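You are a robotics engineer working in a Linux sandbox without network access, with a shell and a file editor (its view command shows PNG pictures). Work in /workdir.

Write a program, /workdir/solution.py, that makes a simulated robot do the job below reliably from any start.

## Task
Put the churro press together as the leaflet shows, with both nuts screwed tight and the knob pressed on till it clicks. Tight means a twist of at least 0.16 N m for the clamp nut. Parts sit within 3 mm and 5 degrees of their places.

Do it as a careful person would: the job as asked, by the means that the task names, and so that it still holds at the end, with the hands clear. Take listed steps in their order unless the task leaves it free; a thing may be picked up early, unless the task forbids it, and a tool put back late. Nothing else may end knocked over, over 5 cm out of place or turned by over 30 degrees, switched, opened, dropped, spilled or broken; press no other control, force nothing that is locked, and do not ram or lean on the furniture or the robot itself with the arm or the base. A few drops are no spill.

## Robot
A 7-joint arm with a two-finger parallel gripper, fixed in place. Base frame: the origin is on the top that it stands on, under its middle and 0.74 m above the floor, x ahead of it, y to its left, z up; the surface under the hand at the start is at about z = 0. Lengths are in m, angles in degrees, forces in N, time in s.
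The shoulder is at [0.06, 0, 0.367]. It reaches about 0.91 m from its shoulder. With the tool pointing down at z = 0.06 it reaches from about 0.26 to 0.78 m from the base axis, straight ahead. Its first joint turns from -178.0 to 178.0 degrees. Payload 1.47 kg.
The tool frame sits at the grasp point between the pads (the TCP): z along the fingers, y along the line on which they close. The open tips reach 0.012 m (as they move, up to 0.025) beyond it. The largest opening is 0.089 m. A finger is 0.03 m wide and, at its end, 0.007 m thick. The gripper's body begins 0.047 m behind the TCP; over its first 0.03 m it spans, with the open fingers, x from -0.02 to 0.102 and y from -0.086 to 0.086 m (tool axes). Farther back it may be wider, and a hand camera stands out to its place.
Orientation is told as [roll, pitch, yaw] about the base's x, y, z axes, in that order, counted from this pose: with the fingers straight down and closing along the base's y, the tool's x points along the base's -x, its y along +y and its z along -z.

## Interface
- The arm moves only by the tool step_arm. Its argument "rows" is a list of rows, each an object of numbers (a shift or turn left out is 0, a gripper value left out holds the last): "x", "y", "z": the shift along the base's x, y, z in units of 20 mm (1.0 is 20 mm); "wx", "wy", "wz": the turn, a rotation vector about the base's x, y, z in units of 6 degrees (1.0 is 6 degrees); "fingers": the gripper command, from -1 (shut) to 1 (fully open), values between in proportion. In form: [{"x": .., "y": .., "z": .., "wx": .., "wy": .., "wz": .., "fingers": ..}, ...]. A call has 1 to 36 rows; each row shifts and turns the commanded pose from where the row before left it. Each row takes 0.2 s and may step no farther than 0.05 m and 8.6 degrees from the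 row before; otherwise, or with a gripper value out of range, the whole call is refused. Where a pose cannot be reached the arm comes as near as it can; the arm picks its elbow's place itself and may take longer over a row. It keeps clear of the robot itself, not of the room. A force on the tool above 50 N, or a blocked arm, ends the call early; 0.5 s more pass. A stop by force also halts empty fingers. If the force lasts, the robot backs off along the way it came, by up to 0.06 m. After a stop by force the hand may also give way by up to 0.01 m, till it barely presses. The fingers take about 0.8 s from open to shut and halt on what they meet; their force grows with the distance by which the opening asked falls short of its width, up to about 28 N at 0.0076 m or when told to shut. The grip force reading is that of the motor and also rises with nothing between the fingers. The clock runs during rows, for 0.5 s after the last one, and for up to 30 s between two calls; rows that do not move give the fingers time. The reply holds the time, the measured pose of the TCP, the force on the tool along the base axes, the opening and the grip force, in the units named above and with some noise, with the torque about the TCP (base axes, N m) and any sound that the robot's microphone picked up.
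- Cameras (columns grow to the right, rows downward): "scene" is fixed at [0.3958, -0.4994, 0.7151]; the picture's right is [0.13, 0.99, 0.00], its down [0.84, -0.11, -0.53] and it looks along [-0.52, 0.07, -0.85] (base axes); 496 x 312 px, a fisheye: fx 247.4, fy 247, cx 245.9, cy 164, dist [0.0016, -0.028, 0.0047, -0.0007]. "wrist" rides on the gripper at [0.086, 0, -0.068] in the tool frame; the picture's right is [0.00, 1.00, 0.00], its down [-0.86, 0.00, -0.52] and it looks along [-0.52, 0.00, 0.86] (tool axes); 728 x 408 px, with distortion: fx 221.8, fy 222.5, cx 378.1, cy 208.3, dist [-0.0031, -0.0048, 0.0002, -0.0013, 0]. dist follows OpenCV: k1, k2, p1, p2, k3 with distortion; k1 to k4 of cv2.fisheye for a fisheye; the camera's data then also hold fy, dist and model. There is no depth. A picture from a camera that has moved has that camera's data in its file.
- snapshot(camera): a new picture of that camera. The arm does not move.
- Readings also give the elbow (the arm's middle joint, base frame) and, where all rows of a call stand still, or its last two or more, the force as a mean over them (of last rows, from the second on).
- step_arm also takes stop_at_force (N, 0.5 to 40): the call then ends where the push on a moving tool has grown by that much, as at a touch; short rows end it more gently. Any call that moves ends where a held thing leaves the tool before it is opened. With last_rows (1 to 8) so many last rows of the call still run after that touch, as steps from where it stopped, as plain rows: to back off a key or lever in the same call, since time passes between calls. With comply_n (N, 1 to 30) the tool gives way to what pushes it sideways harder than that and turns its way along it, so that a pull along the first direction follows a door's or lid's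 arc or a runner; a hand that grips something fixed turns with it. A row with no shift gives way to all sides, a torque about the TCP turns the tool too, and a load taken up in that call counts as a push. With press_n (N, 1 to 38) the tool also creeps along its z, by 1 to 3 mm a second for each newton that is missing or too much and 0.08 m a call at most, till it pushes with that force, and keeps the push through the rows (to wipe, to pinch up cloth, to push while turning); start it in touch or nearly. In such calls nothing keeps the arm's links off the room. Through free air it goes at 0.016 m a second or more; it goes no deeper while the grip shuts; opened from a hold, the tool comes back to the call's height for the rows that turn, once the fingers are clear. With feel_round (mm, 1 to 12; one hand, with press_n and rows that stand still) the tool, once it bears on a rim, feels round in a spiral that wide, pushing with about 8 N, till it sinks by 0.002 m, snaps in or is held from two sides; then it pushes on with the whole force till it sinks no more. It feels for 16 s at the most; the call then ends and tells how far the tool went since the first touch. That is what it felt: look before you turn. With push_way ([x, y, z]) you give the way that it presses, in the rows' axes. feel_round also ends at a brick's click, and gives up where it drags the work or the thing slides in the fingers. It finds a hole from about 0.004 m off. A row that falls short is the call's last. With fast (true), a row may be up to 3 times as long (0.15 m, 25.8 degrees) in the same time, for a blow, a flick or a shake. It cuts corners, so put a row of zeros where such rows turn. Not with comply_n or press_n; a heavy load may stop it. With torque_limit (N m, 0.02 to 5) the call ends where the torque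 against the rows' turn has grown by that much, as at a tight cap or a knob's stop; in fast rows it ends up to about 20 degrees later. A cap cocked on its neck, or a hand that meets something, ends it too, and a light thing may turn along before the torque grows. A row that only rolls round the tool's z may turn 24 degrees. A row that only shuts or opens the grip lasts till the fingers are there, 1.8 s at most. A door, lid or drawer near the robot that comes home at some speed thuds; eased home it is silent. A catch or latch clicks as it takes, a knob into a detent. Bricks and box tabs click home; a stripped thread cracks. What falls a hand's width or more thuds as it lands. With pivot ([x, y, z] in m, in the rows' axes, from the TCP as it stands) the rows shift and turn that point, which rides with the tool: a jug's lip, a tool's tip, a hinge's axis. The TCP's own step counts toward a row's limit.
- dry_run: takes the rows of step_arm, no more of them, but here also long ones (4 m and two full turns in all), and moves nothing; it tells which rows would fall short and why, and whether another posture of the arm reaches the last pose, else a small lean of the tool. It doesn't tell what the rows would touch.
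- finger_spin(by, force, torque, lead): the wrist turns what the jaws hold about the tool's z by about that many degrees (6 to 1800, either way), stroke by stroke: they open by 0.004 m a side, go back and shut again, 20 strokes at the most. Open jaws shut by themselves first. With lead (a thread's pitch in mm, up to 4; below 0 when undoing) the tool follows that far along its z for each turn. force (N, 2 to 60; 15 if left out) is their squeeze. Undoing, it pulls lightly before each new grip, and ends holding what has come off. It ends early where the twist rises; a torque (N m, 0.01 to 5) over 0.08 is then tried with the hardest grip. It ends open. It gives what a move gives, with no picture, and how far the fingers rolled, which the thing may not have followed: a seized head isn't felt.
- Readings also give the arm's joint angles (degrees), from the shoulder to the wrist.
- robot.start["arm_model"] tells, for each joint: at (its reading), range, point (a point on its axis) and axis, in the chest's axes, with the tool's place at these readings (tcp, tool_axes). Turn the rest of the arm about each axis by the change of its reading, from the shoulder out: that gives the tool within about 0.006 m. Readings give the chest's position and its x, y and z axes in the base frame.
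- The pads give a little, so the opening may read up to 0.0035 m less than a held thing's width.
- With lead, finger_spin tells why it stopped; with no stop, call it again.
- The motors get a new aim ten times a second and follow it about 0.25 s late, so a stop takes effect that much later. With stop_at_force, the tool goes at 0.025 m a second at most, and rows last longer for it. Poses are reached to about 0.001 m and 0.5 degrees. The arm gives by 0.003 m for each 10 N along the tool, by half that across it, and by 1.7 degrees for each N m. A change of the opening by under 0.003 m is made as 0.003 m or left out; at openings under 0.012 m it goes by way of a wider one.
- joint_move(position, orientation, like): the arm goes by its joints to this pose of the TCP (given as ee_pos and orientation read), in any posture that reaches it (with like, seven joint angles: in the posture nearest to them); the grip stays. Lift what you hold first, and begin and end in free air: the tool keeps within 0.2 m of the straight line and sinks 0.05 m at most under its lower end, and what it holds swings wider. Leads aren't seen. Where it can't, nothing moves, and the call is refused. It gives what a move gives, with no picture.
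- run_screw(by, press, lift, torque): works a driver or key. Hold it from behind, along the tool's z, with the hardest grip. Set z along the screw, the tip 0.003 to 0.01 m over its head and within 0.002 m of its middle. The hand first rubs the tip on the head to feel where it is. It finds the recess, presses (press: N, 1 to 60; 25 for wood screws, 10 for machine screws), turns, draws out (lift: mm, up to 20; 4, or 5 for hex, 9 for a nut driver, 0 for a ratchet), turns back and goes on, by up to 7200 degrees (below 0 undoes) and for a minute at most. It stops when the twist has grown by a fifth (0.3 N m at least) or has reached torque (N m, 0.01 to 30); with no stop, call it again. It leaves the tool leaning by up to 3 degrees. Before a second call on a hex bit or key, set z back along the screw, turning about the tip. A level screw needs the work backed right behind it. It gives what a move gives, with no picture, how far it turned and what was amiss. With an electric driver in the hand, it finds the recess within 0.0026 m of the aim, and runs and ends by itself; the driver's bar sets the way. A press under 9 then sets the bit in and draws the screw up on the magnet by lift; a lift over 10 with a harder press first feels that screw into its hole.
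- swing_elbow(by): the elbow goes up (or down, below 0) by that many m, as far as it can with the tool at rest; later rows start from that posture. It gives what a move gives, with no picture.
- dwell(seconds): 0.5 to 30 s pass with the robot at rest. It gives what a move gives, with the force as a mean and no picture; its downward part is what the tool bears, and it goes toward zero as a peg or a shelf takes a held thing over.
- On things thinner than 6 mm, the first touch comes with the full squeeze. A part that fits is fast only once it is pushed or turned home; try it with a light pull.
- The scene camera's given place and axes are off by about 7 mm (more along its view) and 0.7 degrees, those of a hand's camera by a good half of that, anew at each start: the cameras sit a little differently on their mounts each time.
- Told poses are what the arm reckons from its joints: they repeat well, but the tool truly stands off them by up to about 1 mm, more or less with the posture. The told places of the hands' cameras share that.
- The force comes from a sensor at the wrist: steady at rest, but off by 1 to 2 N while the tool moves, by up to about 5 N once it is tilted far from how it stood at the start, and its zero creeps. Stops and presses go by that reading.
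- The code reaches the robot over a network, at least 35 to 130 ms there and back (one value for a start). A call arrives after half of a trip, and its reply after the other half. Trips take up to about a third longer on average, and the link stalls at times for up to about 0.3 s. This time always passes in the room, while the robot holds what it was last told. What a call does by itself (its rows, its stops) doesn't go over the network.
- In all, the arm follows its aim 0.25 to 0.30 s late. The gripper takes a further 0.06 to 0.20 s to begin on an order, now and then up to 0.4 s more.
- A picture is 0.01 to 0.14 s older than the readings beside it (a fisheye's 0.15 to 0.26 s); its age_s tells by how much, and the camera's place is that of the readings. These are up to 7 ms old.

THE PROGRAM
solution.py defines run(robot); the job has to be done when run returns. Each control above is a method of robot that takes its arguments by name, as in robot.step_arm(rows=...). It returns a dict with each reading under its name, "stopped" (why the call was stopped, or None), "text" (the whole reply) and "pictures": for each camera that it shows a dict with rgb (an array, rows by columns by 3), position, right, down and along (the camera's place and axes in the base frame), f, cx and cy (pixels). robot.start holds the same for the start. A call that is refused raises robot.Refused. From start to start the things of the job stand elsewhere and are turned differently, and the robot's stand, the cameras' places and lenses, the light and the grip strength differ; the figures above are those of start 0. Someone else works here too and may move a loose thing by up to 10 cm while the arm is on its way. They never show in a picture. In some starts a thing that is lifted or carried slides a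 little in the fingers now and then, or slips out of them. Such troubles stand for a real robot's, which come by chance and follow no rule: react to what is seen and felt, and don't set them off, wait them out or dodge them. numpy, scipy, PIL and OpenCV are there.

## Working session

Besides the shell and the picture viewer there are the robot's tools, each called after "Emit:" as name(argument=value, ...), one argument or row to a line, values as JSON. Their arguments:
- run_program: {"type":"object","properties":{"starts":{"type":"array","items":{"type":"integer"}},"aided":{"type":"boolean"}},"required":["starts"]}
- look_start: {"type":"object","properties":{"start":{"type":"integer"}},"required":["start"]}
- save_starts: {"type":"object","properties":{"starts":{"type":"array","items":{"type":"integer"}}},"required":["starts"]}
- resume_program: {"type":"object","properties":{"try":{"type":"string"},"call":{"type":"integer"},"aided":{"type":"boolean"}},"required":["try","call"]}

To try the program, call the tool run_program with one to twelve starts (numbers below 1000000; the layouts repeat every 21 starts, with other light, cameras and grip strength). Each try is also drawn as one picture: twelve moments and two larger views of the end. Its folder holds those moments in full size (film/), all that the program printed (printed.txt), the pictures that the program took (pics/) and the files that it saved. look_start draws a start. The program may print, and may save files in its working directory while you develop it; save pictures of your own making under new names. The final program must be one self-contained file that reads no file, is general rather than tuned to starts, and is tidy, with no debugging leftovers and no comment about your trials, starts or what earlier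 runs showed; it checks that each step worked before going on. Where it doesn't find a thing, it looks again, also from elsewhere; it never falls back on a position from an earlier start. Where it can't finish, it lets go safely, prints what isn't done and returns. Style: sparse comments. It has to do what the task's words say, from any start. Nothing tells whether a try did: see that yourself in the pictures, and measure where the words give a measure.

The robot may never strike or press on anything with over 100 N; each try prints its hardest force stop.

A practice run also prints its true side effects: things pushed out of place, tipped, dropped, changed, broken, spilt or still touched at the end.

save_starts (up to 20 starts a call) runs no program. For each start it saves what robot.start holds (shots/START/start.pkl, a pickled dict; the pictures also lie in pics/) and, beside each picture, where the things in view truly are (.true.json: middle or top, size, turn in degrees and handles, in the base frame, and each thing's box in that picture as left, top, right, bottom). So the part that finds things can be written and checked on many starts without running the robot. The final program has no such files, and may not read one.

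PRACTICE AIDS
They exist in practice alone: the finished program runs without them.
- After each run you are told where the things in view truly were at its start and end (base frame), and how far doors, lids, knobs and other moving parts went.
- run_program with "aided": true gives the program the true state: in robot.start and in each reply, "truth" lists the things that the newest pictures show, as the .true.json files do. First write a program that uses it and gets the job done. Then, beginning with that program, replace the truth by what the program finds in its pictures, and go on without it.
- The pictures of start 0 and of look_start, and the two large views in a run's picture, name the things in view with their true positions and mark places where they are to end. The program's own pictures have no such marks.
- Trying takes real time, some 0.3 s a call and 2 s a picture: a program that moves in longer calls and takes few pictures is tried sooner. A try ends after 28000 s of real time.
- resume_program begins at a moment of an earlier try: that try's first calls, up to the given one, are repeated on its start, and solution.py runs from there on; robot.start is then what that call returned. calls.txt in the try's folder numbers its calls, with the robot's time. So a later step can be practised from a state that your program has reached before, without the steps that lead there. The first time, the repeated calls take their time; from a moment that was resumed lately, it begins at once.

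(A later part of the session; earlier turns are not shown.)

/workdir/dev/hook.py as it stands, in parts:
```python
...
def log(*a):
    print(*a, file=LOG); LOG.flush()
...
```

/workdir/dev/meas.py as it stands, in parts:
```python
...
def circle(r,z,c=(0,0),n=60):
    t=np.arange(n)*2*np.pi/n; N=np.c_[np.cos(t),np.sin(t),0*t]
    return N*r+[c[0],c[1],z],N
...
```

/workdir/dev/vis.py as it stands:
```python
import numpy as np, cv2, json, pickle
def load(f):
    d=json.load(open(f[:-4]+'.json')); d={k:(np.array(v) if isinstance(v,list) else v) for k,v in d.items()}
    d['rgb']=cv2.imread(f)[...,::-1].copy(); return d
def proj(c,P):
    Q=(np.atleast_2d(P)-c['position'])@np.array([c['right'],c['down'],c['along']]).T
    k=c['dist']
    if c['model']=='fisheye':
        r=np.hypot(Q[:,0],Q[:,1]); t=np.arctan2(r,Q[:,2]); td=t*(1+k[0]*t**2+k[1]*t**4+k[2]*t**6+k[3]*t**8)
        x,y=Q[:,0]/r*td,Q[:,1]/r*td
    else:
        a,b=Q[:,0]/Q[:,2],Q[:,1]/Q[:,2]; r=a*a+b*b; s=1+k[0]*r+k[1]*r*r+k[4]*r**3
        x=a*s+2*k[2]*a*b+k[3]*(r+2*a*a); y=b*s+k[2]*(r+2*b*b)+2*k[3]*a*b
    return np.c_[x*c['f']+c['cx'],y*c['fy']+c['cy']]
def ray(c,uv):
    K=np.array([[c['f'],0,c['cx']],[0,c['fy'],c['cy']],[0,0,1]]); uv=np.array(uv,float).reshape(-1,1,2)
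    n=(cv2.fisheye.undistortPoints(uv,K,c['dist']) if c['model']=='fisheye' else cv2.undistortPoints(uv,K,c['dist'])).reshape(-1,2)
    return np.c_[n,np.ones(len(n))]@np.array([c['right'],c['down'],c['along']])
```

View /workdir/dev/w0.png

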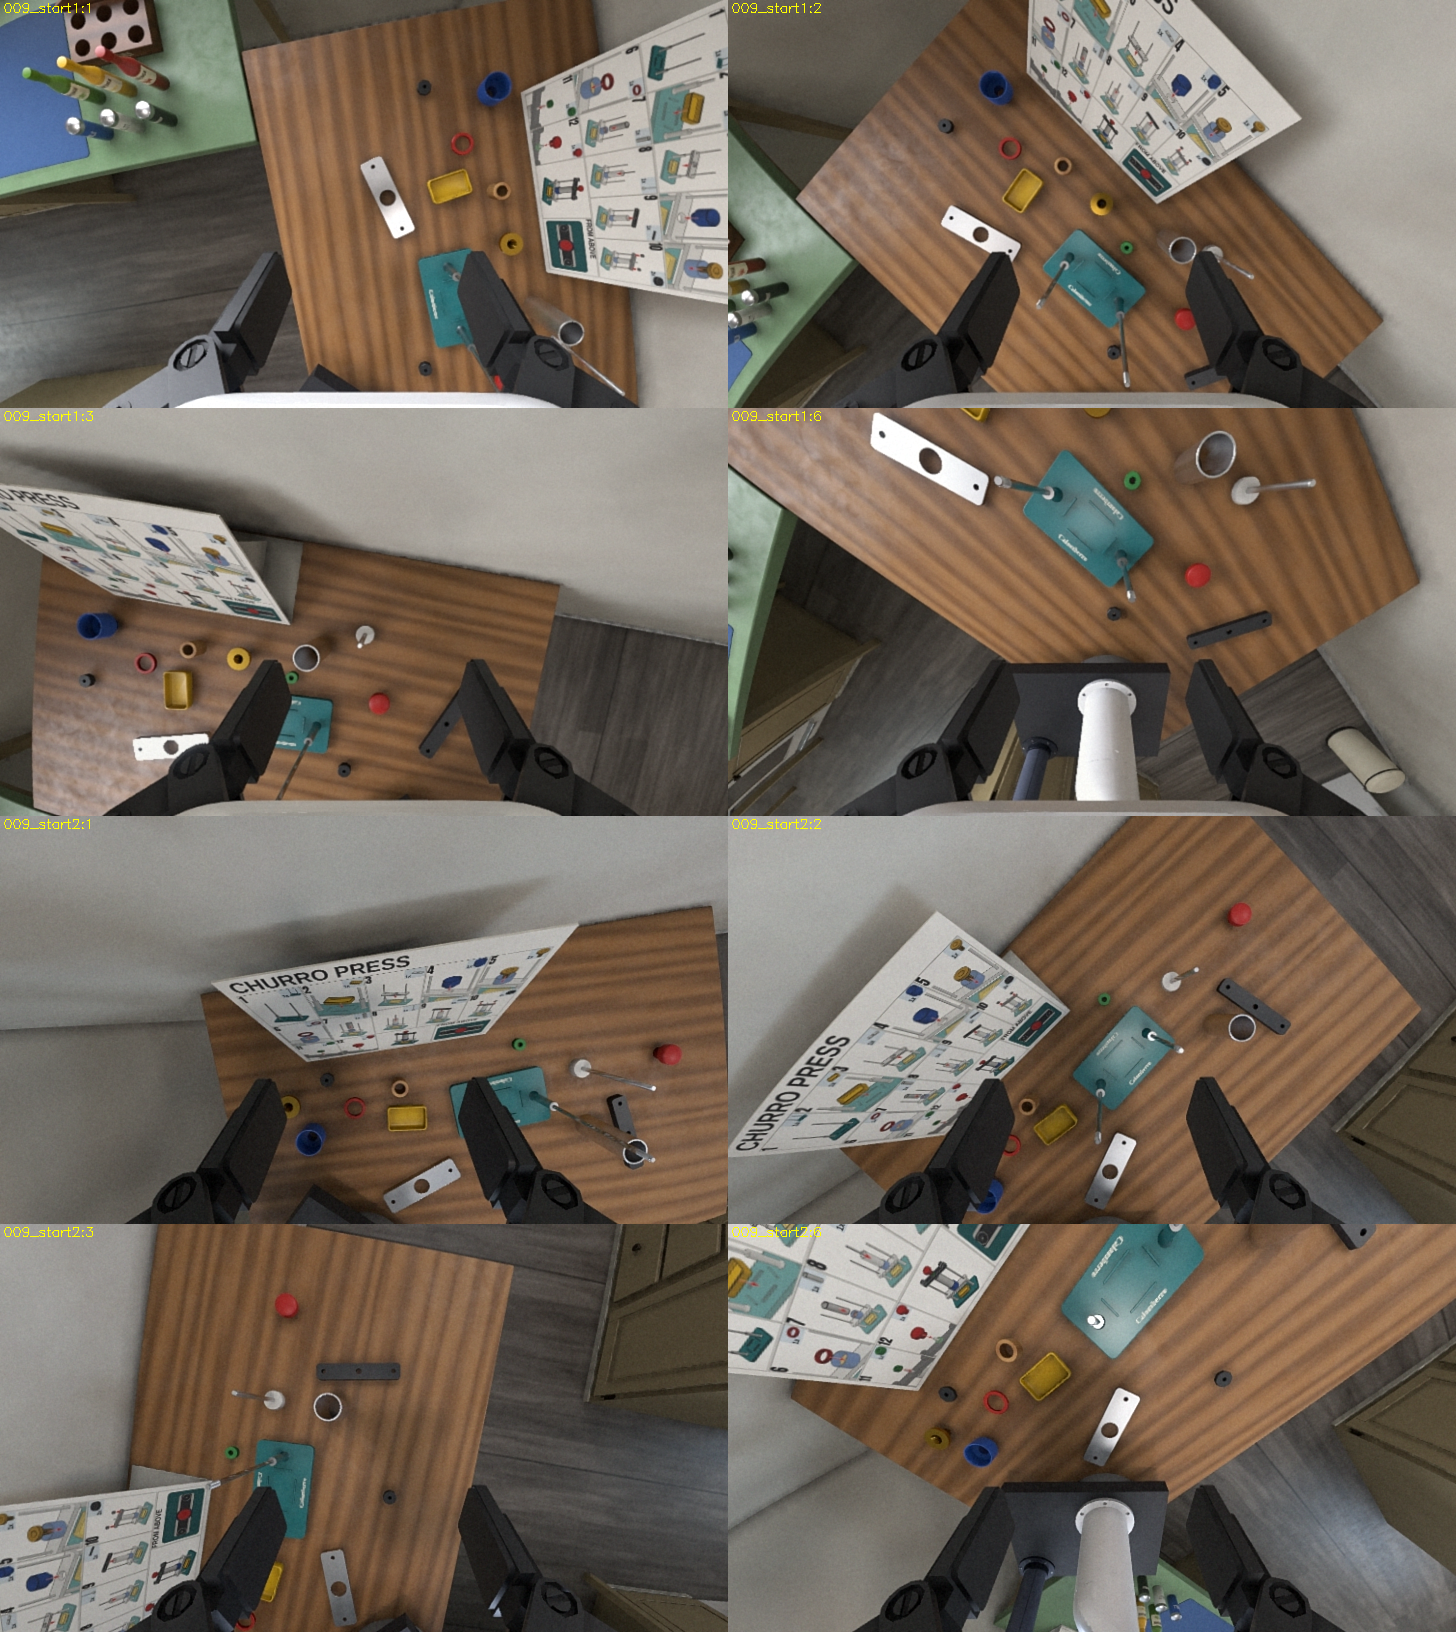

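```bash
cd /workdir; cat > dev/lib.py <<'E'
import sys,pickle,glob,json,numpy as np,cv2
np.set_printoptions(precision=4,suppress=True,linewidth=180)
NAMES={'press stand':'stand','drip pan':'pan','bridge plate':'plate','nozzle holder':'holder','star nozzle':'nozzle','seal ring':'ring','dough barrel':'barrel','dough plunger':'plunger','guide bar':'bar','stop collar':'collar','clamp nut':'nut','palm knob':'knob','churro press leaflet':'leaflet','nozzle rest':'rest'}
def pics(run): return [pickle.load(open(f,'rb')) for f in sorted(glob.glob(f'/workdir/runs/{run}/v*.pkl'))]
def truth(P):
    d={}
    for p in P:
        for t in p['truth'] or []: d[(NAMES[t['name']],round(t['centre'][0],2),round(t['centre'][1],2))]=t
    return [(k[0],np.array(t['centre']),np.radians(t['yaw'])) for k,t in d.items()]
def src(*names):
    return ''.join(open(f).read() for n in names for f in glob.glob(f'/workdir/src/{n}_*.py'))
E
python3 - <<'E'
import sys; sys.path.insert(0,'/workdir/dev')
from lib import *
from vis import proj
T=[]
for s in (0,1,4,7):
  P=pics(f'009_start{s}')
  for z in (0,-.74):
    X,Y=np.meshgrid(np.arange(1.3,-.5,-.004),np.arange(1.1,-1.1,-.004),indexing='ij'); G=np.c_[X.ravel(),Y.ravel(),0*X.ravel()+z]
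    L=[]
    for p in P:
        uv=proj(p,G).astype(np.float32); d=(G-p['position'])@p['along']; ok=(d>0.35*np.linalg.norm(G-p['position'],axis=1))&(uv[:,0]>0)&(uv[:,0]<727)&(uv[:,1]>0)&(uv[:,1]<385)&~((uv[:,1]>250)&(abs(uv[:,0]-371)>75)&(abs(uv[:,0]-371)<130+(uv[:,1]-250)*1.1))
        im=cv2.remap(p['rgb'],uv[:,0].reshape(X.shape),uv[:,1].reshape(X.shape),1).astype(float); im[~ok.reshape(X.shape)]=np.nan; L.append(im)
    im=np.nan_to_num(np.nanmedian(L,0)).astype(np.uint8)[...,::-1].copy()
    for n,c,y in truth(P): cv2.circle(im,(int((1.1-c[1])/.004),int((1.3-c[0])/.004)),2,(0,255,0),-1)
    for x in np.arange(-.4,1.3,.1): cv2.line(im,(0,int((1.3-x)/.004)),(8,int((1.3-x)/.004)),(0,255,255))
    T.append(im)
cv2.imwrite('/workdir/dev/w0.png',np.vstack([np.hstack(T[0::2]),np.hstack(T[1::2])]))
E
```

```text
<stdin>:13: RuntimeWarning: All-NaN slice encountered
Traceback (most recent call last):
  File "<stdin>", line 14, in <module>
  File "/workdir/dev/lib.py", line 8, in truth
    for t in p['truth'] or []: d[(NAMES[t['name']],round(t['centre'][0],2),round(t['centre'][1],2))]=t
                                  ~~~~~^^^^^^^^^^^
KeyError: 'pepper shaker'
```

View /workdir/dev/w0.png

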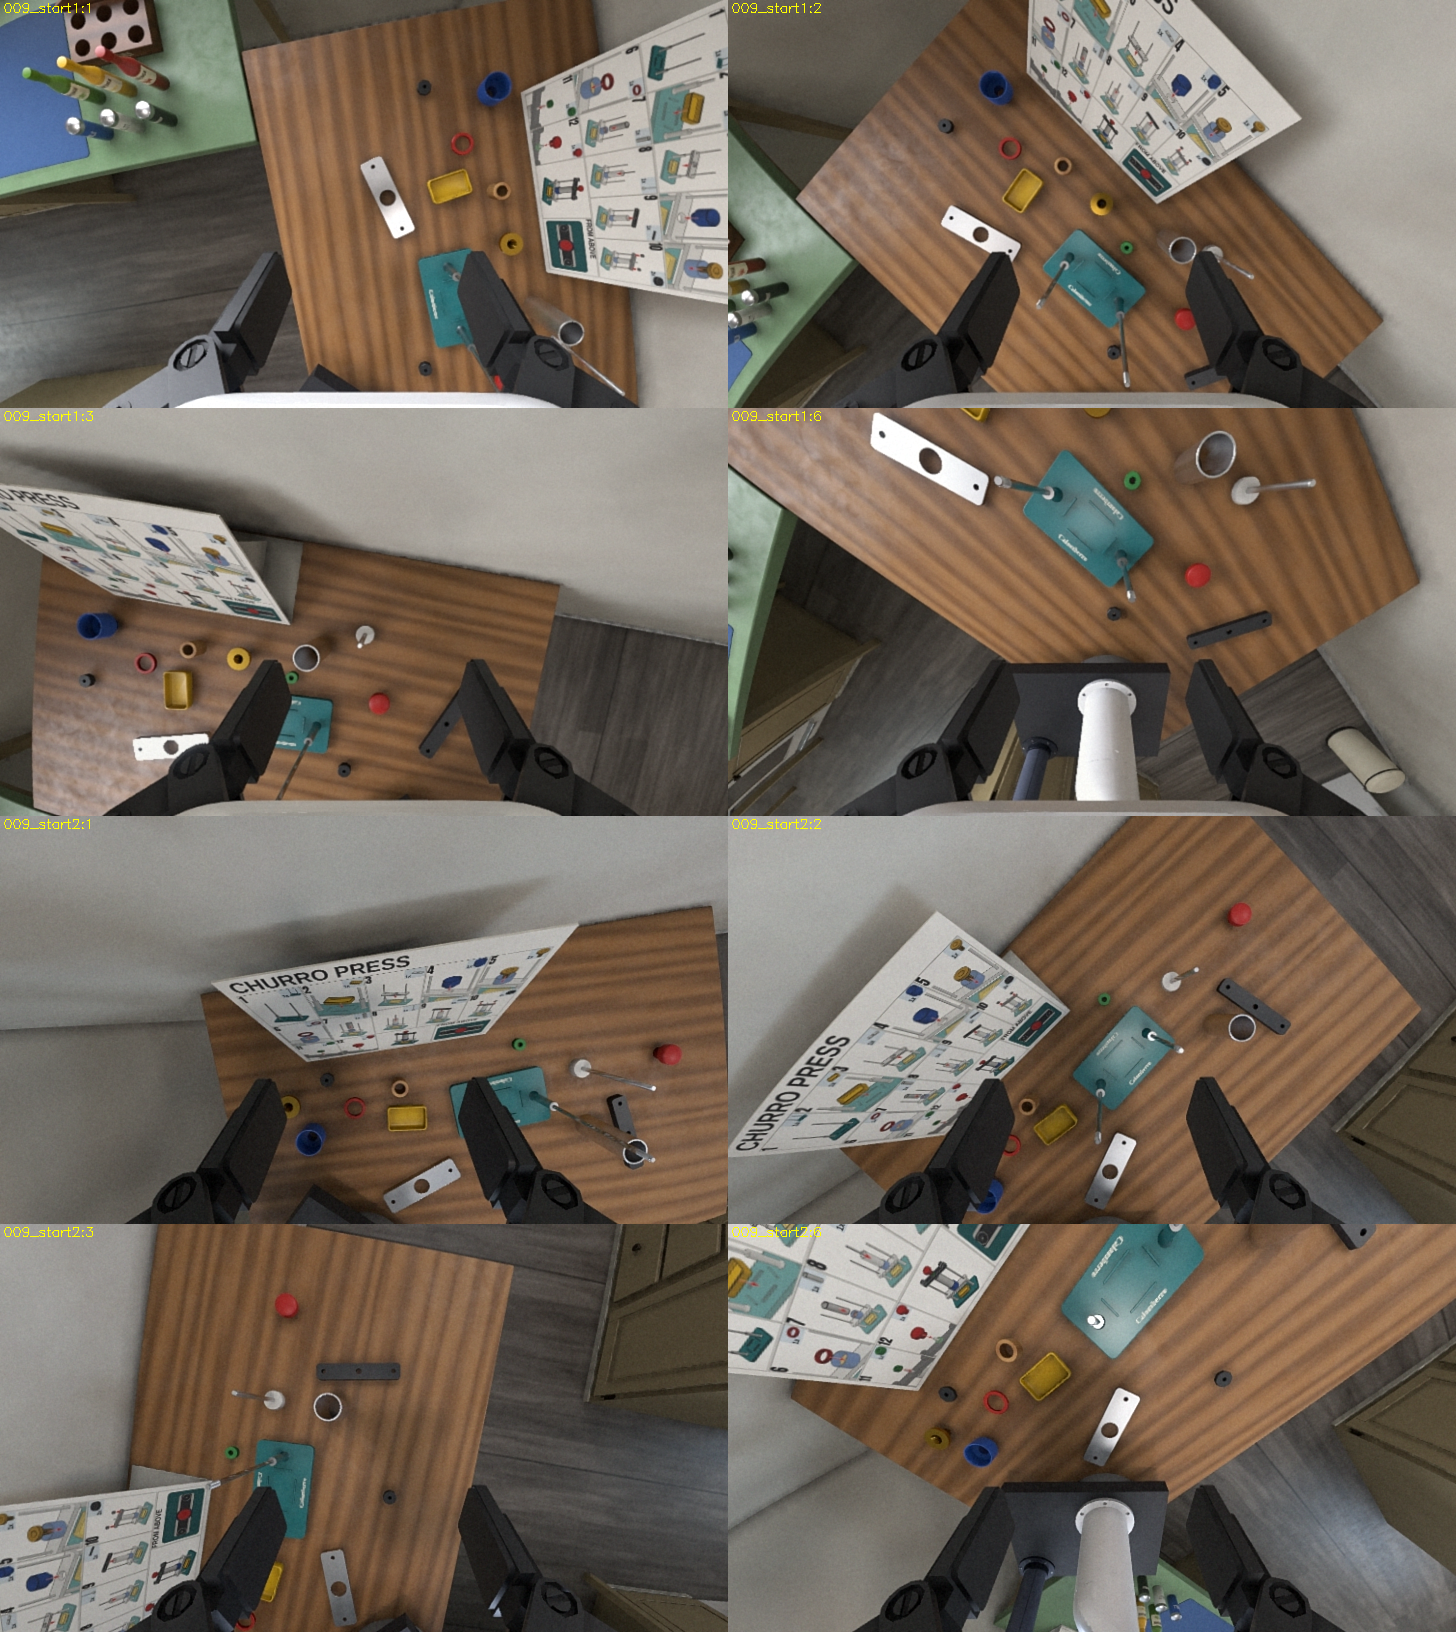

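```bash
cd /workdir; sed -i "s/for t in p\['truth'\] or \[\]: d\[(NAMES\[t\['name'\]\]/for t in p['truth'] or []: d[(NAMES.get(t['name'],'other')/" dev/lib.py
python3 - 2>/dev/null <<'E'
import sys; sys.path.insert(0,'/workdir/dev')
from lib import *
from vis import proj
T=[]
for s in (0,1,4,7):
  P=pics(f'009_start{s}')
  for z in (0,-.74):
    X,Y=np.meshgrid(np.arange(1.3,-.5,-.005),np.arange(1.1,-1.1,-.005),indexing='ij'); G=np.c_[X.ravel(),Y.ravel(),0*X.ravel()+z]
    L=[]
    for p in P:
        uv=proj(p,G).astype(np.float32); d=(G-p['position'])@p['along']; ok=(d>0.35*np.linalg.norm(G-p['position'],axis=1))&(uv[:,0]>0)&(uv[:,0]<727)&(uv[:,1]>0)&(uv[:,1]<385)&~((uv[:,1]>250)&(abs(uv[:,0]-371)>75)&(abs(uv[:,0]-371)<130+(uv[:,1]-250)*1.1))
        im=cv2.remap(p['rgb'],uv[:,0].reshape(X.shape),uv[:,1].reshape(X.shape),1).astype(float); im[~ok.reshape(X.shape)]=np.nan; L.append(im)
    im=np.nan_to_num(np.nanmedian(L,0)).astype(np.uint8)[...,::-1].copy()
    for n,c,y in truth(P): cv2.circle(im,(int((1.1-c[1])/.005),int((1.3-c[0])/.005)),2,(0,255,0),-1)
    for x in np.arange(-.4,1.3,.1): cv2.line(im,(0,int((1.3-x)/.005)),(8,int((1.3-x)/.005)),(0,255,255))
    if z==0: tab=im
    T.append(im)
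cv2.imwrite('/workdir/dev/w0.png',np.vstack([np.hstack(T[0::2]),np.hstack(T[1::2])]))
E
```

```text
(no output)
```

View /workdir/dev/w0.png

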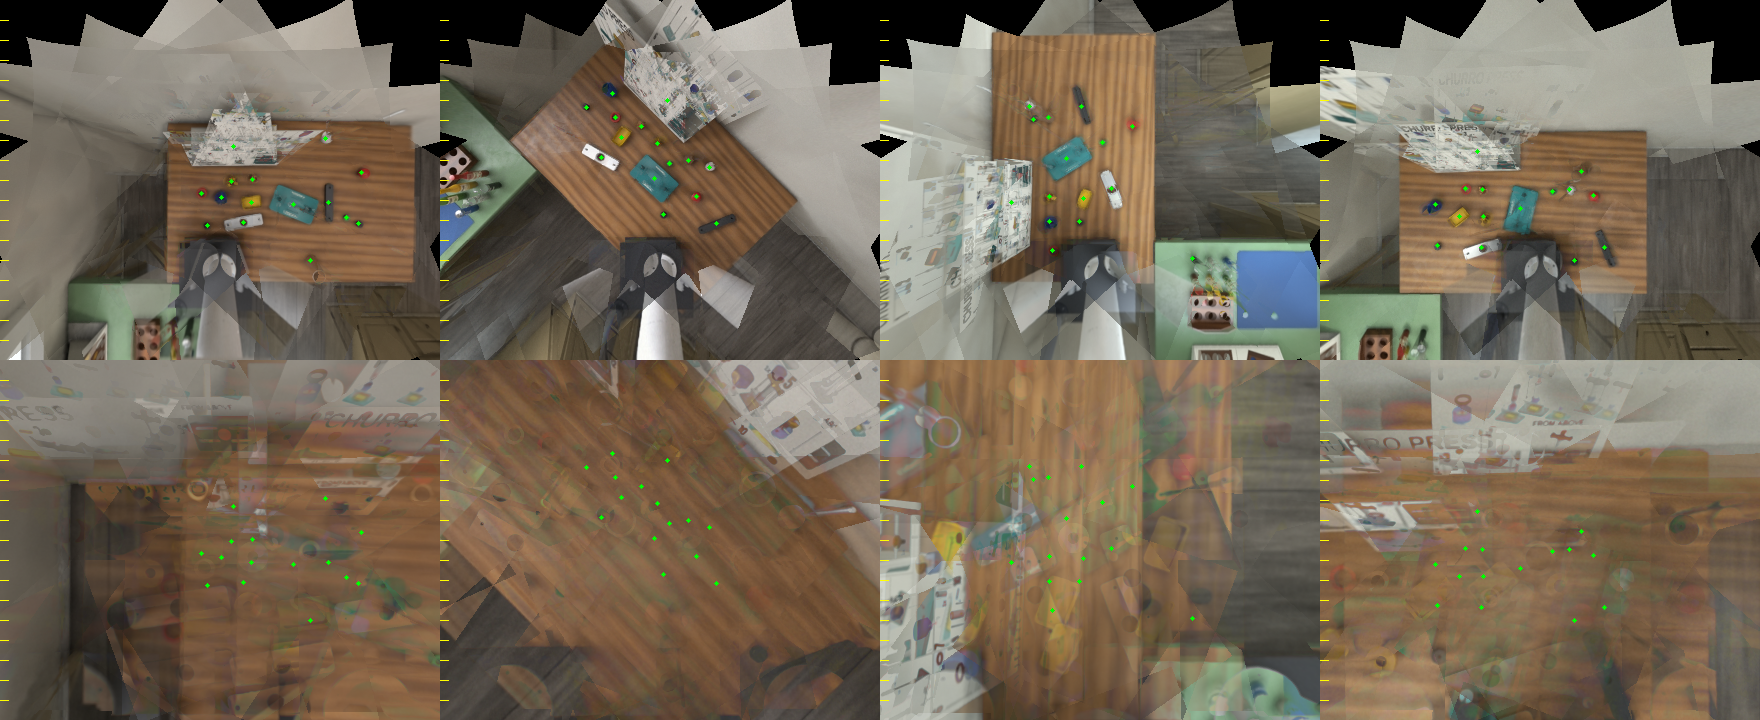

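```bash
cd /workdir; python3 - <<'E'
import sys; sys.path.insert(0,'/workdir/dev')
from lib import *
from vis import proj
import matplotlib; matplotlib.use('Agg'); import matplotlib.pyplot as plt
def ringp(r,z): t=np.arange(12)*np.pi/6; return np.c_[r*np.cos(t),r*np.sin(t),0*t+z]
def rect(a,b,z): return np.array([[x*a,y*b,z] for x in (-1,-.6,.6,1) for y in (-1,0,1)])
S=dict(stand=rect(.09,.045,.016),pan=rect(.03,.015,.01),plate=rect(.06,.012,.012),holder=ringp(.018,.035),nozzle=ringp(.018,.037),ring=ringp(.0215,.008),barrel=ringp(.024,.11),plunger=ringp(.012,.016),bar=rect(.06,.008,.014),collar=ringp(.009,.012),nut=ringp(.008,.015),knob=ringp(.012,.034),rest=ringp(.015,.032),wood=np.r_[ringp(.06,0),ringp(.09,0)])
D={k:[] for k in S}
for s in range(10):
  P=pics(f'009_start{s}'); T=truth(P)
  for p in P:
    im=p['rgb'].astype(np.float32)+4
    for n,c,y in T+[('wood',c,y) for n,c,y in T if n in('nut','knob','collar')]:
        if n not in S: continue
        R=np.array([[np.cos(y),-np.sin(y),0],[np.sin(y),np.cos(y),0],[0,0,1]]); G=S[n]@R.T+[c[0],c[1],0]
        if ((G-p['position'])@p['along']).min()<.25: continue
        uv=proj(p,G).astype(np.float32)
        ok=(uv[:,0]>0)&(uv[:,0]<727)&(uv[:,1]>0)&(uv[:,1]<385)&~((uv[:,1]>240)&(abs(uv[:,0]-371)>65)&(abs(uv[:,0]-371)<140+(uv[:,1]-250)*1.1))
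        if not ok.all(): continue
        v=np.log(np.median(cv2.remap(im,uv[:,:1],uv[:,1:],1)[:,0],0))
        D[n].append([v[0]-v[1],v[2]-v[1],v.max(),s])
f,ax=plt.subplots(1,2,figsize=(17,8))
cols=dict(stand='teal',pan='yellow',plate='silver',holder='blue',nozzle='olive',ring='red',barrel='cyan',plunger='pink',bar='k',collar='lime',nut='purple',knob='darkred',rest='orange',wood='brown')
for n,d in D.items():
    d=np.array(d); ax[0].scatter(d[:,0],d[:,1],s=8,c=cols[n],label=n); ax[1].scatter(d[:,0]-d[:,1],np.exp(d[:,2]),s=8,c=cols[n])
ax[0].legend(); ax[0].grid(); ax[1].grid(); plt.tight_layout(); plt.savefig('/workdir/dev/w0.png',dpi=80)
d=np.array(D['wood'])
for s in range(10): print(s,np.median(d[d[:,3]==s],0),d[d[:,3]==s].std(0))
E
```

```text
Traceback (most recent call last):
  File "<stdin>", line 4, in <module>
ModuleNotFoundError: No module named 'matplotlib'
```

View /workdir/dev/w0.png

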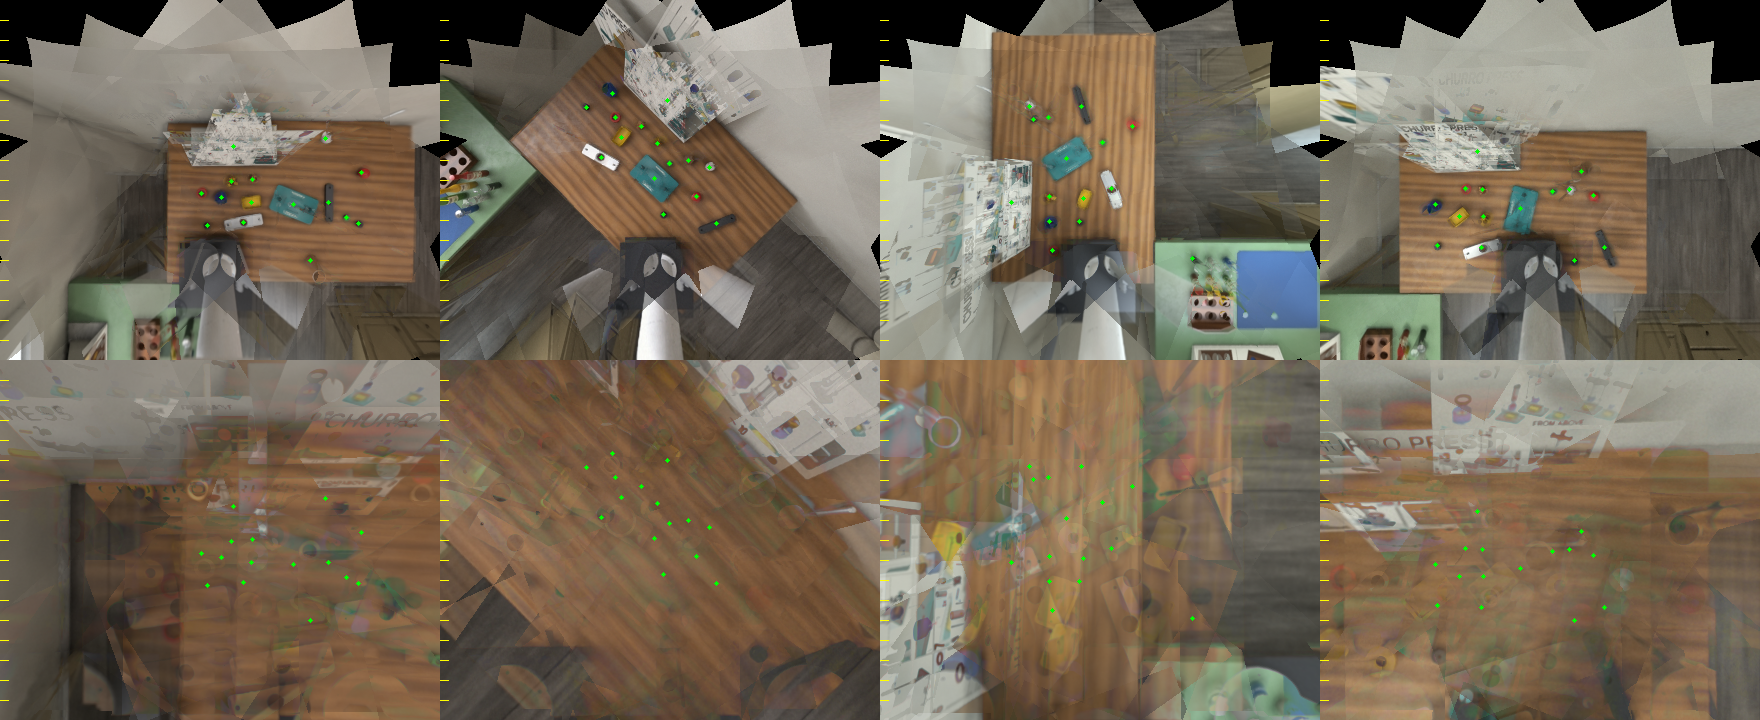

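```bash
cd /workdir; rm dev/w0.png; cat > dev/col.py <<'E'
import sys; sys.path.insert(0,'/workdir/dev')
from lib import *
from vis import proj
def ringp(r,z): t=np.arange(12)*np.pi/6; return np.c_[r*np.cos(t),r*np.sin(t),0*t+z]
def rect(a,b,z): return np.array([[x*a,y*b,z] for x in (-1,-.6,.6,1) for y in (-1,0,1)])
S=dict(stand=rect(.09,.045,.016),pan=rect(.03,.015,.01),plate=rect(.06,.012,.012),holder=ringp(.018,.035),nozzle=ringp(.018,.037),ring=ringp(.0215,.008),barrel=ringp(.024,.11),plunger=ringp(.012,.016),bar=rect(.06,.008,.014),collar=ringp(.009,.012),nut=ringp(.008,.015),knob=ringp(.012,.034),rest=ringp(.015,.032),wood=np.r_[ringp(.06,0),ringp(.09,0)])
D={k:[] for k in S}
for s in range(10):
  P=pics(f'009_start{s}'); T=truth(P)
  for p in P:
    im=p['rgb'].astype(np.float32)+8
    for n,c,y in T+[('wood',c,y) for n,c,y in T if n in('nut','knob','collar')]:
        if n not in S: continue
        R=np.array([[np.cos(y),-np.sin(y),0],[np.sin(y),np.cos(y),0],[0,0,1]]); G=S[n]@R.T+[c[0],c[1],0]
        if ((G-p['position'])@p['along']).min()<.25: continue
        uv=proj(p,G).astype(np.float32)
        ok=(uv[:,0]>0)&(uv[:,0]<727)&(uv[:,1]>0)&(uv[:,1]<385)&~((uv[:,1]>240)&(abs(uv[:,0]-371)>65)&(abs(uv[:,0]-371)<140+(uv[:,1]-250)*1.1))
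        if not ok.all(): continue
        v=np.log(np.median(cv2.remap(im,uv[:,:1],uv[:,1:],1)[:,0],0))
        D[n].append([v[0]-v[1],v[2]-v[1],v.max(),s])
cols=dict(stand=(128,128,0),pan=(0,220,220),plate=(170,170,170),holder=(255,0,0),nozzle=(0,110,110),ring=(0,0,255),barrel=(255,255,0),plunger=(200,150,255),bar=(0,0,0),collar=(0,220,0),nut=(160,0,160),knob=(0,0,130),rest=(0,140,255),wood=(40,70,120))
im=np.full((700,1500,3),255,np.uint8)
for v in np.arange(-2,2.1,.5):
    cv2.line(im,(int(400+v*250),0),(int(400+v*250),700),(220,220,220)); cv2.line(im,(0,int(250-v*250)),(800,int(250-v*250)),(220,220,220)); cv2.line(im,(int(1150+v*200),0),(int(1150+v*200),700),(220,220,220))
for i,(n,d) in enumerate(D.items()):
    cv2.putText(im,n,(5,400+18*i),0,.5,cols[n])
    for a,b,l,s in d:
        cv2.circle(im,(int(400+a*250),int(250-b*250)),2,cols[n],-1); cv2.circle(im,(int(1150+(a-b)*200),int(700-np.exp(l)*2.5)),2,cols[n],-1)
    print(n,np.median(d,0)[:2].round(2),np.percentile(np.exp(np.array(d)[:,2]),[5,50,95]).round())
cv2.imwrite('/workdir/dev/w0.png',im)
d=np.array(D['wood'])
for s in range(10): print(s,np.median(d[d[:,3]==s],0)[:3].round(2),end=';')
E
python3 dev/col.py
```

```text
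stand [-0.57  0.01] [100. 119. 140.]
pan [ 0.22 -1.1 ] [137. 171. 210.]
plate [-0. -0.] [149. 217. 263.]
holder [-0.29  0.57] [53. 76. 96.]
nozzle [ 0.23 -0.92] [100. 152. 262.]
ring [ 0.7  -0.17] [ 90. 131. 162.]
barrel [ 0.13 -0.11] [ 97. 137. 168.]
plunger [ 0.02 -0.03] [139. 185. 220.]
bar [-0.01  0.  ] [ 61.  78. 106.]
collar [-0.44 -0.46] [ 91. 117. 152.]
nut [ 0.02 -0.03] [ 46.  68. 113.]
knob [ 1.01 -0.08] [153. 175. 229.]
rest [ 0.28 -0.39] [107. 139. 178.]
wood [ 0.27 -0.32] [105. 132. 165.]
0 [ 0.31 -0.32  4.92];1 [ 0.27 -0.32  4.82];2 [ 0.28 -0.3   4.8 ];3 [ 0.26 -0.33  4.73];4 [ 0.24 -0.35  5.05];5 [ 0.31 -0.33  4.91];6 [ 0.26 -0.3   4.85];7 [ 0.24 -0.28  4.98];8 [ 0.26 -0.3   4.77];9 [ 0.26 -0.32  4.96];
```

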